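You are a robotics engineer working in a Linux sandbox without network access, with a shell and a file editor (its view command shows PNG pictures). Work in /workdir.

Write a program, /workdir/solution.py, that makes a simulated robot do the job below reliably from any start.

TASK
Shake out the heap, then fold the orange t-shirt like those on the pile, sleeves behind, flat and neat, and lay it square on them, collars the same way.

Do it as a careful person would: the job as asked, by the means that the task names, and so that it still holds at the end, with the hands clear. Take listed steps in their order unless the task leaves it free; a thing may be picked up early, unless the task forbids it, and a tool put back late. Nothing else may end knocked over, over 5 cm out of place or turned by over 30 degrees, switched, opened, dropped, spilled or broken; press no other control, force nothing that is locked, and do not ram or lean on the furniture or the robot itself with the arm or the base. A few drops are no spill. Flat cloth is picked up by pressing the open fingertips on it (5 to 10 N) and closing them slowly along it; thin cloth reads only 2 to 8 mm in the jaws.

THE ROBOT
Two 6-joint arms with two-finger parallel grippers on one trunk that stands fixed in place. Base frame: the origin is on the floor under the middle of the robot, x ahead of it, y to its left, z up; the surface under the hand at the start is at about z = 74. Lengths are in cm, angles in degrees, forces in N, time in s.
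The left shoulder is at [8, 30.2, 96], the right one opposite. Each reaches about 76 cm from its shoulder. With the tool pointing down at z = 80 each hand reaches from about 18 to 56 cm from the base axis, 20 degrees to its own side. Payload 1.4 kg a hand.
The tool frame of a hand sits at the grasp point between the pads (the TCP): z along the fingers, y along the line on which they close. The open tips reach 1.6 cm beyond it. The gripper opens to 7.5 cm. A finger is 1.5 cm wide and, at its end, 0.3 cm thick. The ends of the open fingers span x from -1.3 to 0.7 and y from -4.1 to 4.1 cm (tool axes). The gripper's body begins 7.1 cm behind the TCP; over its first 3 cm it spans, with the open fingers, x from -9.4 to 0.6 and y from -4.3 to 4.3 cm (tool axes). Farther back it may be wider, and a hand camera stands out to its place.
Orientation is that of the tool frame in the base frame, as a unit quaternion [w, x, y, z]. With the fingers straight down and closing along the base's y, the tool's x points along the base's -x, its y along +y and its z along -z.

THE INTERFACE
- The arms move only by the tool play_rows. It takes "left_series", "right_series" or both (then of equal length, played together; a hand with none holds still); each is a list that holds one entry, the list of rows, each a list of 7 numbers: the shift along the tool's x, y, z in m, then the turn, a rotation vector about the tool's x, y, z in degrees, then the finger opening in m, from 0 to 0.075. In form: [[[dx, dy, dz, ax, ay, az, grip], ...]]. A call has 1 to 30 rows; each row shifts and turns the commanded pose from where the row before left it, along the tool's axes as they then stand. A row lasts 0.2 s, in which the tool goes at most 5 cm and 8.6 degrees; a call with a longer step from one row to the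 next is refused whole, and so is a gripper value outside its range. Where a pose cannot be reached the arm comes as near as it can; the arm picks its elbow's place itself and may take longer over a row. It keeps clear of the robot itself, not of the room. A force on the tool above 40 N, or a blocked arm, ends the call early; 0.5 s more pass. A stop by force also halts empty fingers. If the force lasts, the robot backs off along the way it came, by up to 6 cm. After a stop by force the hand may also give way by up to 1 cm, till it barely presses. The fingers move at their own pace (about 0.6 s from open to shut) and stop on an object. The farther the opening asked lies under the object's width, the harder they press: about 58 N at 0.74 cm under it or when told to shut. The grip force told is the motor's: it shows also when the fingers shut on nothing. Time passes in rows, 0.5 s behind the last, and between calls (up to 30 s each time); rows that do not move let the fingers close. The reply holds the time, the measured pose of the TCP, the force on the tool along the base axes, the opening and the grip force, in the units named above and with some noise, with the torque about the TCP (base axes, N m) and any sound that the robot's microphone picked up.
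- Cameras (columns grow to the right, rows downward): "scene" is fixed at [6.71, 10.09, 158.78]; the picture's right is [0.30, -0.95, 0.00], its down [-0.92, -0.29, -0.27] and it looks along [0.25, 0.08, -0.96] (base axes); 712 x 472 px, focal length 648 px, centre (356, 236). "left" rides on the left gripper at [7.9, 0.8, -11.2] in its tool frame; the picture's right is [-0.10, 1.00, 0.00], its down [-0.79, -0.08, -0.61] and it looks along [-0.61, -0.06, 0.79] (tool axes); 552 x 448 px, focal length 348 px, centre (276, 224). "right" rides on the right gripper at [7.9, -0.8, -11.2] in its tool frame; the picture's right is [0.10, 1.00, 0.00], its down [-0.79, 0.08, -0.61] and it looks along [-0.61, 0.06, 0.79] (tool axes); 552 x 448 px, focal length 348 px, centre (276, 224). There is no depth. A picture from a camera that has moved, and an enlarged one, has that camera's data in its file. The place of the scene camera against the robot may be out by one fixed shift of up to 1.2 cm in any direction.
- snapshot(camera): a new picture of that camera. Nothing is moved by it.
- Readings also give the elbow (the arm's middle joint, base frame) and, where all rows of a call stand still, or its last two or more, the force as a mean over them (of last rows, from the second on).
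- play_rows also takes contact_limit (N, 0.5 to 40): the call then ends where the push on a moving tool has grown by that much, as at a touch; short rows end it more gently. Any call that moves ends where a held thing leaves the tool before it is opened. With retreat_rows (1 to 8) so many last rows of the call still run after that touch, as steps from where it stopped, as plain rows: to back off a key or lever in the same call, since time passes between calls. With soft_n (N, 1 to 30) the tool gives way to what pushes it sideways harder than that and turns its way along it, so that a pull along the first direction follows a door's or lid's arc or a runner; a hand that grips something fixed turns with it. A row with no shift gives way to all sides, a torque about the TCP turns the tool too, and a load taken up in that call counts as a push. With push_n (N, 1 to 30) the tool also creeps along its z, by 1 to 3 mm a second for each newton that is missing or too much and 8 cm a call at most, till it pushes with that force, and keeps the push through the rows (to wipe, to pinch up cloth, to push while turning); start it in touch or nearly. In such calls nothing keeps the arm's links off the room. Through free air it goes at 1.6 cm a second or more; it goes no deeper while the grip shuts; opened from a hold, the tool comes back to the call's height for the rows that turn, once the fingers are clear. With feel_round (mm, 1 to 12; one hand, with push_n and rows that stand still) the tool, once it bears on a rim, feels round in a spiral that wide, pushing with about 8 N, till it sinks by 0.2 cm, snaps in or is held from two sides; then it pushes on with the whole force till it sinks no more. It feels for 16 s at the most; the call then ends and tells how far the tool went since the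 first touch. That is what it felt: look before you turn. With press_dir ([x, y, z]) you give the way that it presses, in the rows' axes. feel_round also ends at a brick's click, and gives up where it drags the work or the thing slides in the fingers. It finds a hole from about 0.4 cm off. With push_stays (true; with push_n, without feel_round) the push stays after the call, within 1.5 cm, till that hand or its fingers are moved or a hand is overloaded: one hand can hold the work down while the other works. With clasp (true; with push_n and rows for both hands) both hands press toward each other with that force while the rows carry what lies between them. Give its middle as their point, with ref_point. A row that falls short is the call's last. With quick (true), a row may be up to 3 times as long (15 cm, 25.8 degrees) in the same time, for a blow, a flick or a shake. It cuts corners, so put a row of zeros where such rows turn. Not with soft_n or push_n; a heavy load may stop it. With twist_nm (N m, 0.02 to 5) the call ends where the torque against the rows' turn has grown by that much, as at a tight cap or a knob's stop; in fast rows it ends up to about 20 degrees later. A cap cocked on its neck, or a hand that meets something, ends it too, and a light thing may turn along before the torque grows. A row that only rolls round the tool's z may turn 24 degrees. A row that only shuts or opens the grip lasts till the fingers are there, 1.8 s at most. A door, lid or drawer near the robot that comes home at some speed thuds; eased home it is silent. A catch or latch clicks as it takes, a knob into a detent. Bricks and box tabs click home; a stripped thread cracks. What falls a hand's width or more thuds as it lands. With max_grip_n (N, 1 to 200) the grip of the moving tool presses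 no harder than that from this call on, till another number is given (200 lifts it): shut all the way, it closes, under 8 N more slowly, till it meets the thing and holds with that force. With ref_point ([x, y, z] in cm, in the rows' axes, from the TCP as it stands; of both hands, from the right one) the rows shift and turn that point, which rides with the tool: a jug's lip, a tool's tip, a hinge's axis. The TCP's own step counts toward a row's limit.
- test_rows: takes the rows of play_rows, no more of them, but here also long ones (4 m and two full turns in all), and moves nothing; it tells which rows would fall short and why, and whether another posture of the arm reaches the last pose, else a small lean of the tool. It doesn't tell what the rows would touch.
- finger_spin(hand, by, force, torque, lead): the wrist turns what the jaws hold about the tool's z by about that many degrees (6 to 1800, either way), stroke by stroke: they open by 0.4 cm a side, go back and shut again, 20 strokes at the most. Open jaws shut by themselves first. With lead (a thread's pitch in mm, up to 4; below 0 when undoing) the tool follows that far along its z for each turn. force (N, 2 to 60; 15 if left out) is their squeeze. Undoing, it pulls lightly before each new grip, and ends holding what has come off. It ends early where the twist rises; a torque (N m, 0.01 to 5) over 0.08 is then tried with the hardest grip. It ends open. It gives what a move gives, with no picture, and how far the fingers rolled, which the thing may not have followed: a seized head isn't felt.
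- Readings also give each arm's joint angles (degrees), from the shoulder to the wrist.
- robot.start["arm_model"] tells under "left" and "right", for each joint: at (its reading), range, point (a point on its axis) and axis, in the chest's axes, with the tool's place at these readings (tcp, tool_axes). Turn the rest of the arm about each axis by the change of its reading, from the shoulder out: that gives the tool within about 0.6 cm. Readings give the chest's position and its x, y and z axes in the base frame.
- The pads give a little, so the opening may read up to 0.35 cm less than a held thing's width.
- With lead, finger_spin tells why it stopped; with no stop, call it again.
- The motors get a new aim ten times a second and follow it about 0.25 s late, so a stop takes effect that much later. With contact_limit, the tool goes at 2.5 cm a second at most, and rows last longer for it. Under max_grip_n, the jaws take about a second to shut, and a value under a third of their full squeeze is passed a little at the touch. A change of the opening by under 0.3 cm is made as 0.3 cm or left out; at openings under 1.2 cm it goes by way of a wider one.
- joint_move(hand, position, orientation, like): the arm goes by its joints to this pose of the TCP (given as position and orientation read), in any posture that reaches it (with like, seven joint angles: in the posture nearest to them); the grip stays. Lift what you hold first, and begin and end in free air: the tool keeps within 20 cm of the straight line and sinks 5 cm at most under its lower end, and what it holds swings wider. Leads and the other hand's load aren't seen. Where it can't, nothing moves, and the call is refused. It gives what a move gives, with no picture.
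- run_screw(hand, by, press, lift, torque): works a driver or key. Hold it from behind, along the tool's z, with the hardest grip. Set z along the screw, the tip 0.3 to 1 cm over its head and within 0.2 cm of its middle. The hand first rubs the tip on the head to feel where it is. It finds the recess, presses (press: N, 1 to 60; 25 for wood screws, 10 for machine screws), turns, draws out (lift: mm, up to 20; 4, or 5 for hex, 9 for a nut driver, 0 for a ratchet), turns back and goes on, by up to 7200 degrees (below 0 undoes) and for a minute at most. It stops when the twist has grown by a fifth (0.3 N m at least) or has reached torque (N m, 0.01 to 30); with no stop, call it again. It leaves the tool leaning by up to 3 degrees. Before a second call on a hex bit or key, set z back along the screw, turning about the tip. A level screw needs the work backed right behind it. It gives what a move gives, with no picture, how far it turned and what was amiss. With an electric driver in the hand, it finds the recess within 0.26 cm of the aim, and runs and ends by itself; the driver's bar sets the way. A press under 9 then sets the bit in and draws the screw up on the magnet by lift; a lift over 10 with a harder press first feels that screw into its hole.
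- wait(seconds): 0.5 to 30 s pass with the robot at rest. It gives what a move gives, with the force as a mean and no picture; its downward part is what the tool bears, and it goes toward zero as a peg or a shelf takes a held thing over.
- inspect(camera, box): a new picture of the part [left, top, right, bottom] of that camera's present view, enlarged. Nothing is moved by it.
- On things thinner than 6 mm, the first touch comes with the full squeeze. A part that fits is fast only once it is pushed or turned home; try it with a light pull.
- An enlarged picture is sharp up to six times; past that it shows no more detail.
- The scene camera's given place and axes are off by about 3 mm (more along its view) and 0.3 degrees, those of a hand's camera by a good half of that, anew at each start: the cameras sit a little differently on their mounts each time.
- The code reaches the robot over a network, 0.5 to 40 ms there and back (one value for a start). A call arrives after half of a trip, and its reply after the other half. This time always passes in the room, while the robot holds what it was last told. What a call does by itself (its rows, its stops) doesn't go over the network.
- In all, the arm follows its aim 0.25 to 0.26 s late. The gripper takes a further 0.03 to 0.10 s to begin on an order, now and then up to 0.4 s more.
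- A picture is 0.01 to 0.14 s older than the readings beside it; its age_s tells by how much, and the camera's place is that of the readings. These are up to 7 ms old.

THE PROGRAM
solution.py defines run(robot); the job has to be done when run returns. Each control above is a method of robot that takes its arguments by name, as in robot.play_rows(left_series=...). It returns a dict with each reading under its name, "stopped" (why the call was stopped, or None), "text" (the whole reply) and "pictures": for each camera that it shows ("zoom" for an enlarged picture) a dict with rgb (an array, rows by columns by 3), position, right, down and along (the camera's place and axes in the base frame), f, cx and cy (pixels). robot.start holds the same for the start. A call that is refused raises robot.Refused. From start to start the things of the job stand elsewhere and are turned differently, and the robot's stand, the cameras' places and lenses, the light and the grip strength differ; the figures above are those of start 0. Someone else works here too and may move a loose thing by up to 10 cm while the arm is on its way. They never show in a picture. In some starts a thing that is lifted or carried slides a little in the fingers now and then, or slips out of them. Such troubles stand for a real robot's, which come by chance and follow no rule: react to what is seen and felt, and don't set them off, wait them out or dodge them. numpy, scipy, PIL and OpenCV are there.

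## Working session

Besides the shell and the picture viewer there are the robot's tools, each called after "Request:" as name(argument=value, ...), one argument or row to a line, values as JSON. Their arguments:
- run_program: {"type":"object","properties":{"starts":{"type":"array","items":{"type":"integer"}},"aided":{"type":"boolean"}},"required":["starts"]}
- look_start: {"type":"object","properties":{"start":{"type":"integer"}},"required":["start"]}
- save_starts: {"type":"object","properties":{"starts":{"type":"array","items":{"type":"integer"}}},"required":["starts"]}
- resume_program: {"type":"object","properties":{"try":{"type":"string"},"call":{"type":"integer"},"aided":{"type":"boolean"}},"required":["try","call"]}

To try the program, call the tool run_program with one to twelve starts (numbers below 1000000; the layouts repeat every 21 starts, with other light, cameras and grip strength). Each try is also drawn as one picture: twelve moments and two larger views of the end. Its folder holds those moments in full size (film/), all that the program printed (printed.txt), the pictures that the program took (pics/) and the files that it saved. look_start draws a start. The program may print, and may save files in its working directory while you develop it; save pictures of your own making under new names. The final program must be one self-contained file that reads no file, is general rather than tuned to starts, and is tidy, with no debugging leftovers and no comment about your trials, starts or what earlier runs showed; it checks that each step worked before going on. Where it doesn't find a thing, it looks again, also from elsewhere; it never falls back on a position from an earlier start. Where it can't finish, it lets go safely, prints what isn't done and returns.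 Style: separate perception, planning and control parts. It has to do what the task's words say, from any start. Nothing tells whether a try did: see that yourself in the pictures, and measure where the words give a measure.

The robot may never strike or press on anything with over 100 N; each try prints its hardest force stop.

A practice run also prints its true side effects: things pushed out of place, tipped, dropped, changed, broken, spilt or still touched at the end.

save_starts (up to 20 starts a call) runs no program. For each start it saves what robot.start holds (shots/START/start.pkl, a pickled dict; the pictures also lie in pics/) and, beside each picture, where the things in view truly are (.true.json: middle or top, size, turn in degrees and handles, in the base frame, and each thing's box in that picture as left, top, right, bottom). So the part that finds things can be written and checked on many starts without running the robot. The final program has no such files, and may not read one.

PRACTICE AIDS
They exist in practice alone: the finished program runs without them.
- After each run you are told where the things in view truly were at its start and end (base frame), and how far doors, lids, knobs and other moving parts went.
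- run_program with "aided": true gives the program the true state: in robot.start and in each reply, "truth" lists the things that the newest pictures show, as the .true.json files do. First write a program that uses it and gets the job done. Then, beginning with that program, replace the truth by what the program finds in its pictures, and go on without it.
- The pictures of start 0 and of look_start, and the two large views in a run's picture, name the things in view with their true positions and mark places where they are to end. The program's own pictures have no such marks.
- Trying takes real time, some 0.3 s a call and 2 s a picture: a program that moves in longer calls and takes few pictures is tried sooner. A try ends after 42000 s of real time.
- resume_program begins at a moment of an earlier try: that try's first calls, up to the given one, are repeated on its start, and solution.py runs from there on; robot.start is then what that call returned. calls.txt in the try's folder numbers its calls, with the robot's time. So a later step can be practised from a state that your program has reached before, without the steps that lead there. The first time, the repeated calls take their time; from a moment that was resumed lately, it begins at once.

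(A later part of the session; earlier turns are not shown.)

```bash
cd /workdir; ls; wc -l src/*.py; cat src/f_task.py
```

```text
build.py
dev
pics
runs
shots
solution.py
src
src_042
src_052
start0
tmp
  105 src/a_head.py
  149 src/b_kinematics.py
  252 src/c_perception.py
  131 src/c_shirt.py
  298 src/d_planning.py
  223 src/e_control.py
  458 src/f_task.py
 1616 total
# ------------------------------------------------------------------ the job

TIME_ALLOWED = 1500.0  # after this the shirt is not shaken out anew
TIME_FOR_A_GO = 400.0
MIDDLE = 16.0  # the y along which the shirt is spread out
BENCH = Place(vec(37, 35.5), -38.0)  # where it lies between its two folds
DOT_TO_FOLD = 14.8
DOT_ON_PILE = vec(-2.6, 0.0)
LAY_SKEW = 2.5  # how far the shirt lands turned to the left of where it is aimed
GATHER = 0.8  # how far the jaws draw the shirt's middle toward them
PACKET_TOP = PILE_TOP + 3.0
SIDE_LINE = {LEFT: 1.0, RIGHT: 26.0}  # how far from the cross fold each hand holds the side fold
# Ways of the hands, as (distance along the lay, height[, forward tilt[, turn]]).
WHIP = [(45.5, 143.5), (34.5, 144.5), (30.5, 149.5), (42.5, 146.5), (53.5, 137.5), (66.5, 135.5), (61.5, 145), (62.5, 143),
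        (62.5, 128.5), (57, 117), (48.5, 106), (40, 96)]
CROSS_LAY = [(37.5, 108.5), (30, 103.5), (2, 81, 15), (-1, 77.3, 25)]
SIDE_LAY_STARTS = [(-10, 127), (-10, 124), (-7, 124), (-4, 124), (-1, 123)]
SIDE_DRAG = [(6, 108), (27.2, 104.5, 0, -11), (14, 106, 0, -3)]
SIDE_LAY = [(-11.3, 86, 20), (-14.3, 82.2, 30)]


class Job:
    def __init__(self, robot):
        self.arms = Arms(robot)
        self.eyes = Eyes(robot, self.arms)
        self.pile = self.home = self.edge = None
        self.pile_moved, self.on_pile, self.top_dot = False, False, DOT_ON_PILE

    # ---- looking and pinching

    def park(self, sides=SIDES):
        goals = {side: parked(side) for side in sides if norm(self.arms.command[side][0] - parked(side)[0]) > 1}
        if goals:
            self.arms.travel(goals, 0.045)
        for side in sides:
            self.arms.anchor(side)

    def doubts(self, outline, place, size):
        """The parts of an outline's rim, on a rectangle of the table, beyond which the cloth may go on unseen."""
        rim = outline.rim[~outline.by_table]
        rim = rim[(place.outside(rim, size) < 0) & (rim[:, 0] > self.edge + 2.5) & (rim[:, 1] < TABLE_LEFT)
                  & (self.pile.outside(rim, BOARD_SIZE) > 5)]
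        return rim if len(rim) * CELL > 3 else rim[:0]

    def survey(self, place, size, sides=SIDES, height=TABLE + 0.6):
        """The shirt's outline; these free hands look at what the fixed camera misses of it on a rectangle."""
        self.park(sides)
        views, spots = self.eyes.look("scene"), place.grid(size, 10)
        spots = spots[(spots[:, 0] > self.edge + 1) & (spots[:, 1] < TABLE_LEFT)]
        for side in sides:
            try:
                outline = Outline(views, self.pile, height)
                if not len(self.doubts(outline, place, size)):
                    return outline
            except Trouble:
                pass
            closer = self.eyes.look_at(side, spots, unseen(views, spots))
            error = hand_error(closer[0], views, place.origin, 34)
            note("aligned", side, *error)
            views = views + [view.moved(*error) for view in closer]
        return Outline(views, self.pile, height)

    def find_print(self, views, near, height, side):
        """The disc on a shirt's chest: as these views show it, else as this hand sees it from just above."""
        dot = find_dot(views, near, height)
        return find_dot(self.eyes.look_down(side, at_height(near, height)), near, height) if dot is None else dot

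    def pinch(self, pinches, views, opening=0.045):
        """Pinch places found in these views, each hand steered by its own camera; a miss is tried again, deeper inside."""
        self.park([side for side in SIDES if side not in pinches and not self.arms.holds(side)])
        for _ in range(2):
            pinches = {side: pinch._replace(spot=np.maximum(pinch.spot, (self.edge + 1.5, -np.inf))) for side, pinch in pinches.items()}
            poses, steered = plan_pinches(pinches, self.arms.command, self.pile), {}
            self.arms.hover(poses, opening)
            for side, pinch in pinches.items():
                _, shift = hand_error(self.eyes.glance(side), views, pinch.spot, 13)
                note("hover", side, pinch, shift)
                steered[side] = pinch._replace(spot=pinch.spot - shift * min(1, 2.5 / (norm(shift) + 1e-6)), yaw=yaw_of(poses[side][1]))
            self.arms.press_and_close(plan_pinches(steered, self.arms.command, self.pile))
            pinches = {side: pinch._replace(spot=pinch.spot + pinch.deeper, height=pinch.height - 0.3)
                       for side, pinch in pinches.items() if not self.arms.holds(side)}
            if not pinches:
                return
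            self.arms.let_go(pinches)
        raise Trouble("the fingers caught no cloth")

    # ---- the pile

    def fit_pile(self, guess):
        """Look over the pile, and again from elsewhere as long as it isn't seen well; gives its place and the views."""
        self.park()
        views = self.eyes.look("scene")
        self.edge = self.edge or near_edge(views)
        searched = [guess or Place(shoulder(RIGHT)[:2] + 40 * towards(heading), 0.0) for heading in (-5, -55, 40)]
        place = searched.pop(0)
        for look in range(6):
            spots = place.grid(FOLDED_SIZE + 4, 7)
            views += self.eyes.look_at(RIGHT, spots, unseen(views, spots))
            pile, quality = find_pile(views, guess, search=not guess or look > 0)
            note("pile", pile, quality)
            if quality > 0.5 - 0.025 * look:
                return pile, views
            place = pile if quality > 0.25 and look % 2 == 0 or not searched else searched.pop(0)
        raise Trouble("the pile was not found")

    def find_top_dot(self, pile, views):
        """The disc on the pile's top shirt; a hand's view from afar is too rough for this."""
        return self.find_print([view for view in views if view.hand is None], pile.spot(*DOT_ON_PILE),
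                               PACKET_TOP if self.on_pile else PILE_TOP, RIGHT)

    def locate_pile(self, guess):
        """Find the pile's heading by its rim and its exact place by the disc on top."""
        self.pile, views = self.fit_pile(guess)
        dot = self.find_top_dot(self.pile, views)
        note("top dot", None if dot is None else self.pile.local(dot))
        if dot is not None and norm(self.pile.local(dot) - self.top_dot) < 4.5:
            self.pile = Place(dot, self.pile.heading).moved(*-self.top_dot)

    def move_pile(self, misfit, bench=None):
        """Slide the pile about as long as that makes its place fit better; gives the misfit that is left."""
        idle = 0
        for _ in range(5):
            before, push = self.pile, plan_push(self.pile, misfit, bench)
            if push is None or idle > 1:
                break
            expected = Place(*after_push(before.origin, before.heading, push))
            note("push", push, expected, misfit(*expected))
            try:
                self.arms.push_pile(before, push)
            except Trouble as trouble:
                note("TROUBLE push", trouble)
                expected = before
            self.locate_pile(expected)
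            idle += norm(self.pile.origin - before.origin) < 0.2 * norm(expected.origin - before.origin) + 0.4
        return misfit(*self.pile)

    def restore_pile(self):
        """Slide the pile back to where it stood."""
        if self.pile_moved:
            self.locate_pile(self.pile)
            self.move_pile(lambda origin, heading: (norm(origin - self.home.origin) / 1.1) ** 2
                           + (wrap(heading - self.home.heading) / 7) ** 2)
            self.pile_moved = norm(self.pile.origin - self.home.origin) > 3.5

    def clear_pile(self):
        """Take a badly laid shirt off the pile."""
        if self.on_pile:
            self.park()
            self.on_pile, self.top_dot = False, DOT_ON_PILE
            self.pinch({LEFT: Pinch(self.pile.spot(-10, 4), 4 * self.pile.axes[0], self.pile.heading + 90, height=PILE_TOP)},
                       self.eyes.look("scene"))
            self.arms.carry(way(LEFT, at_height(self.pile.spot(-10, 8), 125)))
            self.put_down()

    # ---- shaking out

    def take_tips(self, outline, tips):
        """Pinch the cloth just inside a point of its rim, with each hand named."""
        inward = {side: outline.inward(tip) for side, tip in tips.items()}
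        self.pinch({side: Pinch(tip + 2.2 * inward[side], 1.8 * inward[side], bearing(inward[side])) for side, tip in tips.items()},
                   outline.views)

    def pick_up(self):
        """Take the shirt by its rim, wherever that is within easy reach; gives the hand that holds it."""
        self.park()
        try:
            outline = Outline(self.eyes.look("scene"), self.pile, TABLE + 1.5)
        except Trouble:
            outline = self.survey(Place(vec(48, MIDDLE), 0.0), (50, 64), height=TABLE + 1.5)
        costs = {side: np.maximum(radius_of(side, outline.rim) - 48, 0) + 2 * np.maximum(self.edge + 11 - outline.rim[:, 0], 0)
                 + 3 * np.maximum(8 - self.pile.outside(outline.rim, BOARD_SIZE), 0) + 0.1 * norm(outline.rim - vec(38, 0))
                 + 5 * ~outline.by_table + 3 * (side == LEFT) for side in SIDES}
        side = min(SIDES, key=lambda side: costs[side].min())
        self.take_tips(outline, {side: outline.rim[costs[side].argmin()]})
        return side

    def leave_to(self, keeper):
        """Leave the shirt to one hand, and take the other away."""
        other = OTHER[keeper]
        if self.arms.holds(other):
            self.arms.carry({**way(keeper, vec(36, 10 + 8 * SIGN[keeper], 112)), **way(other, vec(38, 10 + 22 * SIGN[other], 104))}, speed=6)
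        self.arms.let_go([other])
        self.park([other])

    def shake(self, side):
        """Shake the shirt out as it hangs from one hand."""
        top = vec(36, 10 - 4 * SIGN[side], 146)
        self.arms.carry(way(side, self.arms.command[side][0] + 15 * UP, top), speed=8)
        self.arms.whip(way(side, top - 9 * UP, top, top - 9 * UP, top, top))

    def take_tail(self, holder, length):
        """Shake the shirt, trail it over the table and take its lowest point with the other hand."""
        taker, trail = OTHER[holder], Place(vec(max(35, self.edge + 13), 8), 78 * SIGN[holder])
        self.shake(holder)
        for _ in range(3):
            reach = min(40, length - 18)
            self.arms.carry(way(holder, at_height(trail.spot(-12), min(146, TABLE + length + 12)),
                                at_height(trail.spot(reach), TABLE + max(15, length - reach - 6))), speed=6)
            outline = self.survey(trail.moved(-12), (30, 26), [taker])
            tip = outline.tip(-trail.axes[0])
            note("tail", tip)
            if radius_of(taker, tip) < PINCH_REACH - 2 and self.pile.outside(tip, BOARD_SIZE) > 4:
                return self.take_tips(outline, {taker: tip})
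            length = np.clip(length - trail.local(tip)[0], 35, 90)
        raise Trouble("the shirt's end did not come within reach")

    def hang(self):
        """Lift the shirt between the hands and stretch it; gives its ridge."""
        place, ridge = Place(vec(32, MIDDLE), 0.0), Ridge(np.clip(self.arms.span() - 3, 32, 58) / 2)
        self.arms.carry(ridge.way(place, [(3, 112), (0, 138)]), speed=6)
        return self.arms.tauten(ridge, place, 138)

    def lay_away(self, ridge, middle=MIDDLE):
        """Lay the hanging shirt down with its lowest edge toward the robot, still holding it; gives its outline."""
        place, ridge = Place(vec(max(31, self.edge + 9), middle), 0.0), ridge.wider(-0.8)
        far, depth = 69 - place.origin[0], np.interp(2 * ridge.half, (45, 60, 70, 75), (66, 58, 51, 46))
        for allowed in (13, 21):
            self.arms.carry(ridge.way(place, [(-1, min(146, TABLE + depth + 9))]), rest=3)
            self.arms.carry(ridge.way(place, [(1, TABLE + depth), (far - 3, TABLE + max(10, depth - 0.9 * (far - 4))), (far, 84)]))
            try:
                outline = Outline(self.eyes.look("scene"), self.pile)
                landed = place.local(outline.tip(vec(-1, 0)))[0]
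            except Trouble:
                landed = 28
            note("landed", landed)
            if -7 < landed < allowed:
                return outline
            depth = np.clip(depth - landed + 2, 24, 66)
        raise Trouble("the shirt's lower edge did not come within reach")

    def take_hem(self, outline, corners):
        """Pinch these two ends of the hem, the first with the left hand."""
        place = Place(np.mean(corners, 0), bearing(corners[0] - corners[1]) - 90)
        self.pinch({side: Pinch(corner + vec(2.0, -1.5 * SIGN[side]) @ place.axes, vec(1.4, -1.4 * SIGN[side]) @ place.axes,
                                place.heading + 90, 40, place.heading) for side, corner in zip(SIDES, corners)}, outline.views)

    def take_lowest(self, ridge, mover):
        """Move this hand, else the nearer one, on to the corner that hangs lowest, or both to the hem; gives those hands."""
        outline = self.lay_away(ridge)
        if mover == RIGHT and outline.tip(vec(-1, 0))[1] > 12 and not outline.hem():
            outline = self.lay_away(ridge, MIDDLE - 20)
        tip = outline.tip(vec(-1, 0))
        band = Place(vec(tip[0], MIDDLE), 0.0), (22, 64)
        doubts = self.doubts(outline, *band)
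        side = mover or (LEFT if tip[1] > MIDDLE or radius_of(RIGHT, tip) > PINCH_REACH - 2 else RIGHT)
        if len(doubts):
            side = mover or (LEFT if doubts[:, 1].mean() > outline.spots[outline.spots[:, 0] < tip[0] + 11, 1].mean() else RIGHT)
            note("doubts", len(doubts), doubts.mean(0), side)
            self.arms.let_go([side])
            outline = self.survey(*band, [side])
        corners = outline.hem()
        takers = SIDES if corners else (side,)
        self.arms.let_go([side for side in takers if self.arms.holds(side)])
        if corners:
            self.take_hem(outline, corners)
        else:
            self.take_tips(outline, {side: outline.tip(vec(-1, 0))})
        return takers

    def find_hem(self):
        """Shake the shirt out and go from corner to corner till it hangs by both ends of its hem; gives that ridge."""
        failures, grips = 0, [SIDES]
        while self.arms.clock() < TIME_ALLOWED:
            holders = self.arms.holders()
            try:
                if not holders:
                    first = self.pick_up()
                    self.take_tail(first, 60)
                    self.leave_to(OTHER[first])
                elif len(holders) == 1:
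                    self.take_tail(holders[0], 76)
                    grips = [(OTHER[holders[0]],)]
                else:
                    ridge, last = self.hang(), grips[-1][0]
                    if len(grips) > 1 and -8.5 < 2 * ridge.half - HEM_WIDTH < 1.5:
                        return ridge
                    if grips[-1] == SIDES or 2 * ridge.half < HEM_WIDTH or len(grips) > 5:
                        self.leave_to(last)
                    else:
                        # A hand that has moved twice running only goes to and fro between two corners.
                        grips.append(self.take_lowest(ridge, OTHER[last] if grips[1:][-2:] == 2 * grips[-1:] else None))
                failures = 0
            except Trouble as trouble:
                note("TROUBLE hem", trouble)
                failures, holders = failures + 1, self.arms.holders()
                if failures > 5:
                    break
                self.leave_to(holders[0]) if holders and failures < 2 else self.put_down()
        raise Trouble("the hem was not found")

    def fling(self, ridge):
        """Whip the shirt out by its hem and let it land flat, collar away; gives the place of its hem."""
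        place, hem = Place(vec(0, MIDDLE), 0.0), max(24, self.edge + 1)
        self.arms.carry(ridge.wider(0.6).way(place, [(57.5, 147)]), rest=3)
        self.arms.whip(ridge.wider(0.6).way(place, WHIP))
        self.arms.carry(ridge.way(place, [(hem + 3, 80), (hem, 77.3)]), speed=3.5)
        self.arms.let_go()
        return place.moved(hem - 1.5)

    def spread(self):
        """Get the shirt to lie flat and face up; gives the line along which to fold it across, its width and the views."""
        for _ in range(6):
            ridge = self.find_hem()
            try:
                place = self.fling(ridge)
                outline = self.survey(place.moved(26), (52, 54))
                body, width = outline.body(place)
                dot = self.find_print(outline.views, body.spot(44), TABLE + 0.4, LEFT)
                note("spread", body, width, None if dot is None else body.local(dot))
                if width and dot is not None and body.local(dot)[0] > HEM_TO_DOT - 3:
                    return body.moved(body.local(dot)[0] - DOT_TO_FOLD), width, outline.views
                # The left hand ends up with the corner that it starts from, so the right one turns the shirt over.
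                sign = -1 if dot is None else 1
                self.take_tips(outline, {LEFT: outline.tip(unit(vec(-1, sign)), place.spot(0, ridge.half * sign))})
            except Trouble as trouble:
                note("TROUBLE spread", trouble)
                self.put_down()
        raise Trouble("the shirt would not lie flat")

    # ---- folding

    def fold_across(self, line, width, views):
        """Lift the shirt by its side seams on this line, and lay it on the bench with its lower half underneath."""
        self.pinch({side: Pinch(line.spot(0, (width / 2 - 2.2) * sign), -1.3 * sign * line.axes[1], line.heading, 30, line.heading + 80)
                    for side, sign in SIGN.items()}, views)
        ridge = self.arms.ridge(line.heading)
        taut = ridge.wider(2.8 + 0.6 * max(0, HEM_WIDTH - width))
        note("ridge", ridge)
        self.arms.carry(ridge.wider(-1).way(line, [(0, 84), (2, 104)]))
        self.arms.carry(ridge.wider(-1).way(BENCH, [(26, 116)]))
        self.arms.carry(taut.way(BENCH, [(39, 112)]), speed=2.5, rest=2)
        self.arms.carry(taut.way(BENCH, CROSS_LAY), speed=3.5)
        self.arms.let_go()

    def locate_top(self):
        """If the shirt lies well on the bench: its frame at the middle of the fold, how much too long it is, and the views."""
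        outline = self.survey(BENCH.moved(14, -4), (44, 44))
        fold, length, right, left = outline.top_half(BENCH)
        dot = self.find_print(outline.views, fold.spot(DOT_TO_FOLD), TABLE + 0.8, LEFT)
        if dot is None:
            raise Trouble("the print does not show on the folded shirt")
        heading = knit_heading(outline.views[0], Place(dot, fold.heading), TABLE + 0.8) or fold.heading
        u, v = fold.local(dot)
        note("half", fold, length, right - v, left - v, heading, u, v)
        longer = u - FOLDED_SIZE[0] / 2 - DOT_ON_PILE[0]
        if (abs(longer) > 2.4 or abs(length - FOLDED_SIZE[0]) > 4 or abs(heading - fold.heading) > 6
                or min(v - right, left - v) < FOLDED_SIZE[1] / 2 + 3):
            raise Trouble("the fold across is not neat")
        return Place(dot, heading).moved(-u), longer, outline.views

    def take_side_line(self, top, views):
        """Pinch all layers at both ends of the line along which the right side is to be folded, and lift them."""
        side_line = -FOLDED_SIZE[1] / 2
        # Beyond the right hand the fold follows its jaws, so they point a little toward the collar.
        self.pinch({side: Pinch(top.spot(SIDE_LINE[side], side_line), SIGN[side] * top.axes[0], top.heading + closing, slack, top.heading)
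                    for side, closing, slack in ((LEFT, 90, 25), (RIGHT, 100, 8))}, views, opening=0.07)
        line = top.moved(np.mean([*SIDE_LINE.values()]), side_line, 90)
        ridge = self.arms.ridge(line.heading)
        note("ridge", ridge)
        self.arms.carry(ridge.wider(-0.5).way(line, [(0, 84), (4, 100), (6, 124)]), speed=3.5)
        return ridge

    def lay_error(self):
        """How far the laid shirt is shifted and turned on the pile, if the fixed camera shows its print."""
        views, wanted = self.eyes.look("scene"), self.pile.spot(*self.top_dot)
        dot = find_dot(views, wanted, PACKET_TOP)
        if dot is None:
            return np.zeros(3)
        heading = knit_heading(views[0], Place(dot, self.pile.heading), PACKET_TOP) or self.pile.heading
        return vec(*self.pile.local(dot) - self.top_dot, heading - self.pile.heading - LAY_SKEW / 2)

    def lay_on_pile(self, top, longer, views):
        """Lay the shirt on the pile, to the left and back, so that both sides end up behind it; lay it anew till it is square."""
        ridge = self.take_side_line(top, views)
        aim = self.pile.moved(np.mean([*SIDE_LINE.values()]) - (FOLDED_SIZE[0] + longer) / 2, 0, -LAY_SKEW)
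        self.arms.carry(ridge.way(aim.moved(angle=90), [(6, 127)]), speed=3.5)
        taut = ridge.wider(3.5)
        self.on_pile, self.top_dot = True, DOT_ON_PILE + (longer / 2, -GATHER)
        # A fold that is laid again comes out wider, so the shirt is then dragged less far.
        for tries_left, short in ((2, 0.0), (1, 1.3), (0, 1.8)):
            place = aim.moved(angle=90)
            self.arms.carry(taut.way(place, [taut.within_reach(place, SIDE_LAY_STARTS)]), speed=2.5, rest=3)
            self.arms.carry(taut.way(place, [(u - short, *rest) for u, *rest in SIDE_DRAG] + SIDE_LAY), speed=2.5)
            error = self.lay_error()
            note("laid", error)
            if not tries_left or (np.abs(error) < (1.6, 1.7, 5.5)).all():
                break
            aim = aim.moved(*-vec(0.8, 0.6, 0.5) * np.clip(error, (-4, -4, -10), (4, 4, 10)))
            self.arms.carry(ridge.wider(2).way(place, [SIDE_LAY[0], (3, 104), (2, 122)]), speed=4)
        self.arms.let_go()

    def check_packet(self, slack):
        """Make sure that the shirt lies square on the pile, print up, with nothing hanging over."""
        self.park()
        fixed, spots = self.eyes.look("scene"), self.pile.grid(FOLDED_SIZE + 6, 7)
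        closer = self.eyes.look_at(RIGHT, spots, unseen(fixed, spots))
        dot, wanted = self.find_top_dot(self.pile, fixed), self.top_dot
        self.top_dot = vec(np.inf, 0) if dot is None else self.pile.local(dot)
        faults = vec(*np.abs(self.top_dot - wanted), overhang(fixed, self.pile), overhang(closer, fit_pile(closer, self.pile)))
        note("packet", self.top_dot - wanted, faults[2:])
        if (faults > vec(2.2, 2.0, 2.7, 3.5) + slack).any():
            raise Trouble("the shirt does not lie square on the pile")

    def put_down(self):
        """Lay whatever the hands hold in the middle of the table, and let it go."""
        holders, place = self.arms.holders(), Place(vec(44, MIDDLE + 10), 0.0)
        try:
            if len(holders) == 1:
                self.leave_to(holders[0])
            if holders:
                self.on_pile, self.top_dot = False, DOT_ON_PILE
                ways = Ridge(13).way(place, [(0, 132), (0, 86)])
                self.arms.carry({side: ways[side] for side in holders})
        finally:
            self.arms.let_go()
            self.park()

    def fold(self, slack):
        """One go at folding the shirt and laying it on the pile; the slack widens what passes as square."""
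        if self.pile is None:
            self.pile, _ = self.fit_pile(None)
        self.put_down()
        self.clear_pile()
        self.restore_pile()
        self.fold_across(*self.spread())
        top, _, _ = self.locate_top()
        self.locate_pile(self.pile)
        self.home, self.pile_moved = self.home or self.pile, True
        if self.move_pile(lambda origin, heading: lay_strain(origin, heading, top), top) > 20:
            raise Trouble("the pile could not be brought within reach of both hands")
        self.lay_on_pile(*self.locate_top())
        self.check_packet(slack)

    def tidy_up(self):
        """Leave the pile where it stood and the hands empty and clear."""
        for step in (self.put_down, self.restore_pile, self.restore_pile, self.park):
            try:
                step()
            except Trouble as trouble:
                print("While tidying up:", trouble)
        if self.pile_moved:
            print("Not done: the pile is not back in its place")


def run(robot):
    job, done = Job(robot), False
    for slack in (0.0, 0.3, 0.6, 0.8, 1.0):
        try:
            job.fold(slack)
            done = True
        except Trouble as trouble:
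            print("This go failed:", trouble)
            note("TROUBLE job", trouble)
        if done or job.arms.clock() > TIME_ALLOWED - TIME_FOR_A_GO:
            break
    if not done:
        print("Not done: the shirt does not lie neatly folded on the pile")
    job.tidy_up()
```

```bash
cd /workdir; cat dev/t_all.py; echo ------; cat dev/hooks.py; echo ------; cat build.py; echo -----; cat dev/dry.sh; echo ----; cat tmp/fake4.py
```

```text
_le = Job.lay_error
def _lay_error(self):
    e = _le(self); tr(self, self.pile, tag='laid'); return e
Job.lay_error = _lay_error
_cp = Job.check_packet
def _check(self):
    self.park(); tr(self, None, tag='free'); extra_views(self); _cp(self)
def extra_views(self):
    spots = self.pile.grid(FOLDED_SIZE + 4, 7); _D['limit'] += 30
    self.eyes.look_at(LEFT, spots, np.ones(len(spots), bool)); self.park()
    self.eyes.look_at(RIGHT, spots, np.ones(len(spots), bool)); self.eyes.look_down(RIGHT, at_height(self.pile.spot(-2.6), PACKET_TOP))
Job.check_packet = _check
_fa = Job.fold_across
def _fold_across(self, *a):
    _D['limit'] += 150; _fa(self, *a)
Job.fold_across = _fold_across
def go(robot):
    job = make_job(robot); _D['limit'] = 330
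    try: job.fold()
    except Trouble as e: log('TROUBLE job', e)
    _D['limit'] += 100; job.tidy_up(); tr(job, None, tag='end')
------
# ---- development only
import time as _time, pickle as _pickle, sys as _sys, os as _os, glob as _glob, traceback as _tb
np.set_printoptions(suppress=True, precision=1, linewidth=250)
_D = {'t': _time.time(), 'calls': 0, 'job': None, 'ck': [], 'views': [], 'truth': None}
def log(*a):
    with open('log.txt', 'a') as f: print(*a, file=f)
def _who():
    f = _sys._getframe(2); names = []
    while f and f.f_code.co_name not in ('run', 'go'):
        if f.f_code.co_name not in ('play', 'follow', '<listcomp>', '<genexpr>', '_view', 'glance'): names.append(f.f_code.co_name)
        f = f.f_back
    return '<'.join(names[:3])
def _truth(r):
    out = ''
    for t in r.get('truth') or []:
        if t['name'] == 'orange t-shirt' and _os.environ.get('NOT'): pass
        elif t['name'] == 'orange t-shirt': out += f" T {t['own_corners']} neck {t['neck']} open {t['lies_open']} top {t['top_z']}"
        elif t['name'].startswith(('folded', 'shirt board')): out += f" P{t['centre'][2]:.0f} {t['centre'][:2]} {t['yaw'] + 90}"
    return out
class TimeUp(BaseException): pass
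class Spy:
    def __init__(s, robot): s.r = robot; s.start = robot.start; s.Refused = robot.Refused
    def __getattr__(s, name):
        def call(**kw):
            if _D.get('last', {}).get('clock', 0) > _D.get('limit', 1e9): raise TimeUp()
            _D['calls'] += 1; r = getattr(s.r, name)(**kw); _D['last'] = r
            return r
        return call
def _state(job):
    return {'command': dict(job.arms.command), 'woods': dict(job.eyes.wood_colours),
            'job': {k: (('Place', v.origin, v.heading) if isinstance(v, Place) else v) for k, v in job.__dict__.items() if k not in ('arms', 'eyes')}}
def note(kind, *a):
    if kind == 'check':
        b, poses, first = a; n = len(next(iter(poses.values()))[first:first + 30])
        for side, steps in poses.items():
            P = np.array([s[0] for s in steps[first:first + n]]); m = margins(side, P, np.array([s[1] for s in steps[first:first + n]])); m[P[:, 2] < 77.5, -1] = 0
            if m.min() < -3.5: k = m.min(1).argmin(); log('WARN reach', _who(), side, P[k], m[k].argmin(), round(m.min(), 1))
        cl = min(clearance(*[(poses[s][k] if s in poses else b.command[s])[:2] for s in SIDES]) for k in range(first, first + n))
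        if cl < 2: log('WARN clearance', _who(), round(cl, 1))
    elif kind == 'moved':
        b, poses = a; r = b.state; out = f"#{_D['calls']} [{_who()}] {_time.time() - _D['t']:.0f}s t={r['clock']}"; _D['t'] = _time.time()
        for s in poses:
            p, R = b.pose(s); out += f" | {s[0]} {p} e{p - b.command[s][0]} {angle_between(R, b.command[s][1]):.0f}d F{np.round(r[s + '_wrist_force']).astype(int)} g{b.gap(s)}"
        for l in r['text'].split('\n'):
            if l and not (l.startswith(('left_', 'right_', 'chest', 'clock')) or 'joints allow' in l): out += '\n    ! ' + l
        log(out)
        if _D['job']:
            _D['ck'].append((r['clock'], list(r['left_position']) + list(r['right_position']), _state(_D['job']))); _pickle.dump(_D['ck'], open('ck.pkl', 'wb'))
    elif kind == 'outline': pass
    elif kind == 'hover':
        F = _D['job'].arms.command[a[0]][1]; log('   hover', a[0][0], a[1].spot, f'c{a[1].closing:.0f} yaw {yaw_of(F):.0f} lean {np.degrees(np.arccos(min(1, -F[2, 2]))):.0f} shift', a[2])
        _D['views'][-1]['pinch'] = (tuple(a[1]), a[2]); _pickle.dump(_D['views'], open('views.pkl', 'wb'))
    elif kind == 'step':
        log('   step', round(a[0], 1), *[f"{s[0]} {e}" for s, e in a[1].items()], _truth(_D['job'].arms.robot.snapshot(camera='right')) if 0 else '')
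    elif kind == 'view':
        cam, pic, v = a; r = _D['last']
        _D['views'].append({'call': _D['calls'], 'camera': cam, 'zoom': 'zoom' in r['pictures'], 'who': _who(), 'hand': v.hand, 'wood': v.wood_colour, 'truth': r.get('truth'),
                            'poses': {s: _D['job'].arms.pose(s) for s in SIDES}, 'state': _state(_D['job'])})
        _pickle.dump(_D['views'], open('views.pkl', 'wb')); t = _truth(r)
        log(f"#{_D['calls']} see {cam}{'(zoom)' if 'zoom' in r['pictures'] else ''}{t if t != _D['truth'] else ''}"); _D['truth'] = t or _D['truth']
    else:
        log('  ', kind, *[(f'({x.origin[0]:.1f},{x.origin[1]:.1f},{x.heading:.1f})' if isinstance(x, Place) else round(float(x), 2) if isinstance(x, (float, np.floating)) else x) for x in a])
def make_job(robot, resume=None):
    if resume and LEFT not in robot.start['pictures']: robot.start['pictures'][LEFT] = robot.snapshot(camera=LEFT)['pictures'][LEFT]
    job = _D['job'] = Job(Spy(robot))
    if resume:
        r = robot.start; key = np.array(list(r['left_position']) + list(r['right_position']))
        ck = [c for f in _glob.glob(f'/workdir/runs/{resume}/ck.pkl') for c in _pickle.load(open(f, 'rb'))]
        c = min(ck, key=lambda c: abs(c[0] - r['clock']) + norm(key - c[1])); log('restore', c[0], r['clock'], norm(key - c[1]))
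        job.arms.command = c[2]['command']; job.eyes.wood_colours = c[2]['woods']
        job.__dict__.update({k: (Place(*v[1:]) if isinstance(v, tuple) and v[:1] == ('Place',) else v) for k, v in c[2]['job'].items()})
    return job
_run = run
def run(robot):
    try: go(robot)
    except Trouble as e: log('TROUBLE', e)
    except TimeUp: log('TIME UP')
    except Exception: log('CRASH', _tb.format_exc())

def ticket(n):
    for k in range(n):
        try: _os.close(_os.open(f'/workdir/tmp/tk/{k}', _os.O_CREAT | _os.O_EXCL)); return k
        except FileExistsError: pass
    return 0

def tr(job, place, cams=('scene',), tag=''):
    job.eyes.glance(cams[0]); T = _D['last'].get('truth') or []; t = [x for x in T if x['name'] == 'orange t-shirt']
    P = [x for x in T if x['name'].startswith('folded') and x['centre'][2] > 77]
    if place is None: place = Place(vec(*P[0]['centre'][:2]), P[0]['yaw'] + 90) if P else job.pile
    for t in t: log('   LOCAL', tag, 'own', [np.round(place.local(vec(*c)), 1).tolist() for c in t['own_corners'] + [t['neck']]], 'box', [np.round(place.local(vec(*c)), 1).tolist() for c in t['corners']], t['lies_open'], t['top_z'])
------
"""python3 build.py [dev TAIL | final] -> solution.py ; always writes dev/sol.py (with dev notes) for offline use"""
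import glob,sys,re
src='\n\n'.join(open(f).read() for f in sorted(glob.glob('/workdir/src/*.py')))
open('/workdir/dev/sol.py','w').write(src+'\n\ndef note(*a): pass\n')
if sys.argv[1:2]==['final']:
    out='\n'.join(l for l in src.split('\n') if not l.strip().startswith('note('))
    assert 'note(' not in out; compile(out,'s','exec'); open('/workdir/solution.py','w').write(out)
elif sys.argv[1:2]==['dev']:
    open('/workdir/solution.py','w').write(src+'\n\n'+open('/workdir/dev/hooks.py').read()+''.join('\n\n'+open(f).read() for f in sys.argv[2:]))
-----
#!/bin/bash
mkdir -p /workdir/tmp/dry; cd /workdir/tmp/dry; rm -f log.txt; python3 /workdir/dev/mock.py "$@" 2>&1 | tail -8; grep -A12 CRASH log.txt; grep -E "WARN|TROUBLE" log.txt | head -12; grep ' t=' log.txt | tail -1 | cut -c1-60
----
_S={'pile':Place(*true_pile(START)),'spans':[76,58,70,44,72,44,72,44],'dots':[None,1],'hem':[None,None,1,1,1],'err':[vec(1.5,-2,4)]}
find_pile=lambda views,guess,search:(guess or _S['pile'],1.0)
hand_error=lambda *a:(vec(0,0,0),vec(1.2,-.8))
overhang=lambda *a:0
def _taut(self,ridge,place,h):
    r=Ridge(_S['spans'].pop(0)/2); self.carry(r.way(place,[(0,h)])); return r
Arms.tauten=_taut
class Outline:
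    def __init__(s,views,pile,height=0):
        a=np.radians(np.arange(0,360,10)); s.rim=s.spots=vec(42,12)+12*np.stack([np.cos(a),np.sin(a)],1); s.by_table=np.ones(36,bool)&(START%2==1); s.views=views
    def tip(s,d,near=None): return near if near is not None else vec(33,22 if len(_S['spans'])%2 else 8) if d[0]<-.9 else vec(34,0)+10*d*vec(0,1)*(d[1]>0)
    def inward(s,spot): return unit(vec(50,16)-spot) if abs(spot[1])>.1 else vec(0,1)
    def hem(s): return (vec(31,39),vec(32,-6)) if _S['hem'].pop(0) else None
    def body(s,place): return place,46.4
    def top_half(s,place): return place.moved(-2.5),36.5,-23,23
def find_dot(views,near,h):
    if _S['dots'] and _S['dots'].pop(0) is None: return None
    return near+vec(2.7,0)*(h<74.5)
knit_heading=lambda v,near,h: near.heading+(_S['err'].pop()[2] if h>80 and _S['err'] else 0)
```

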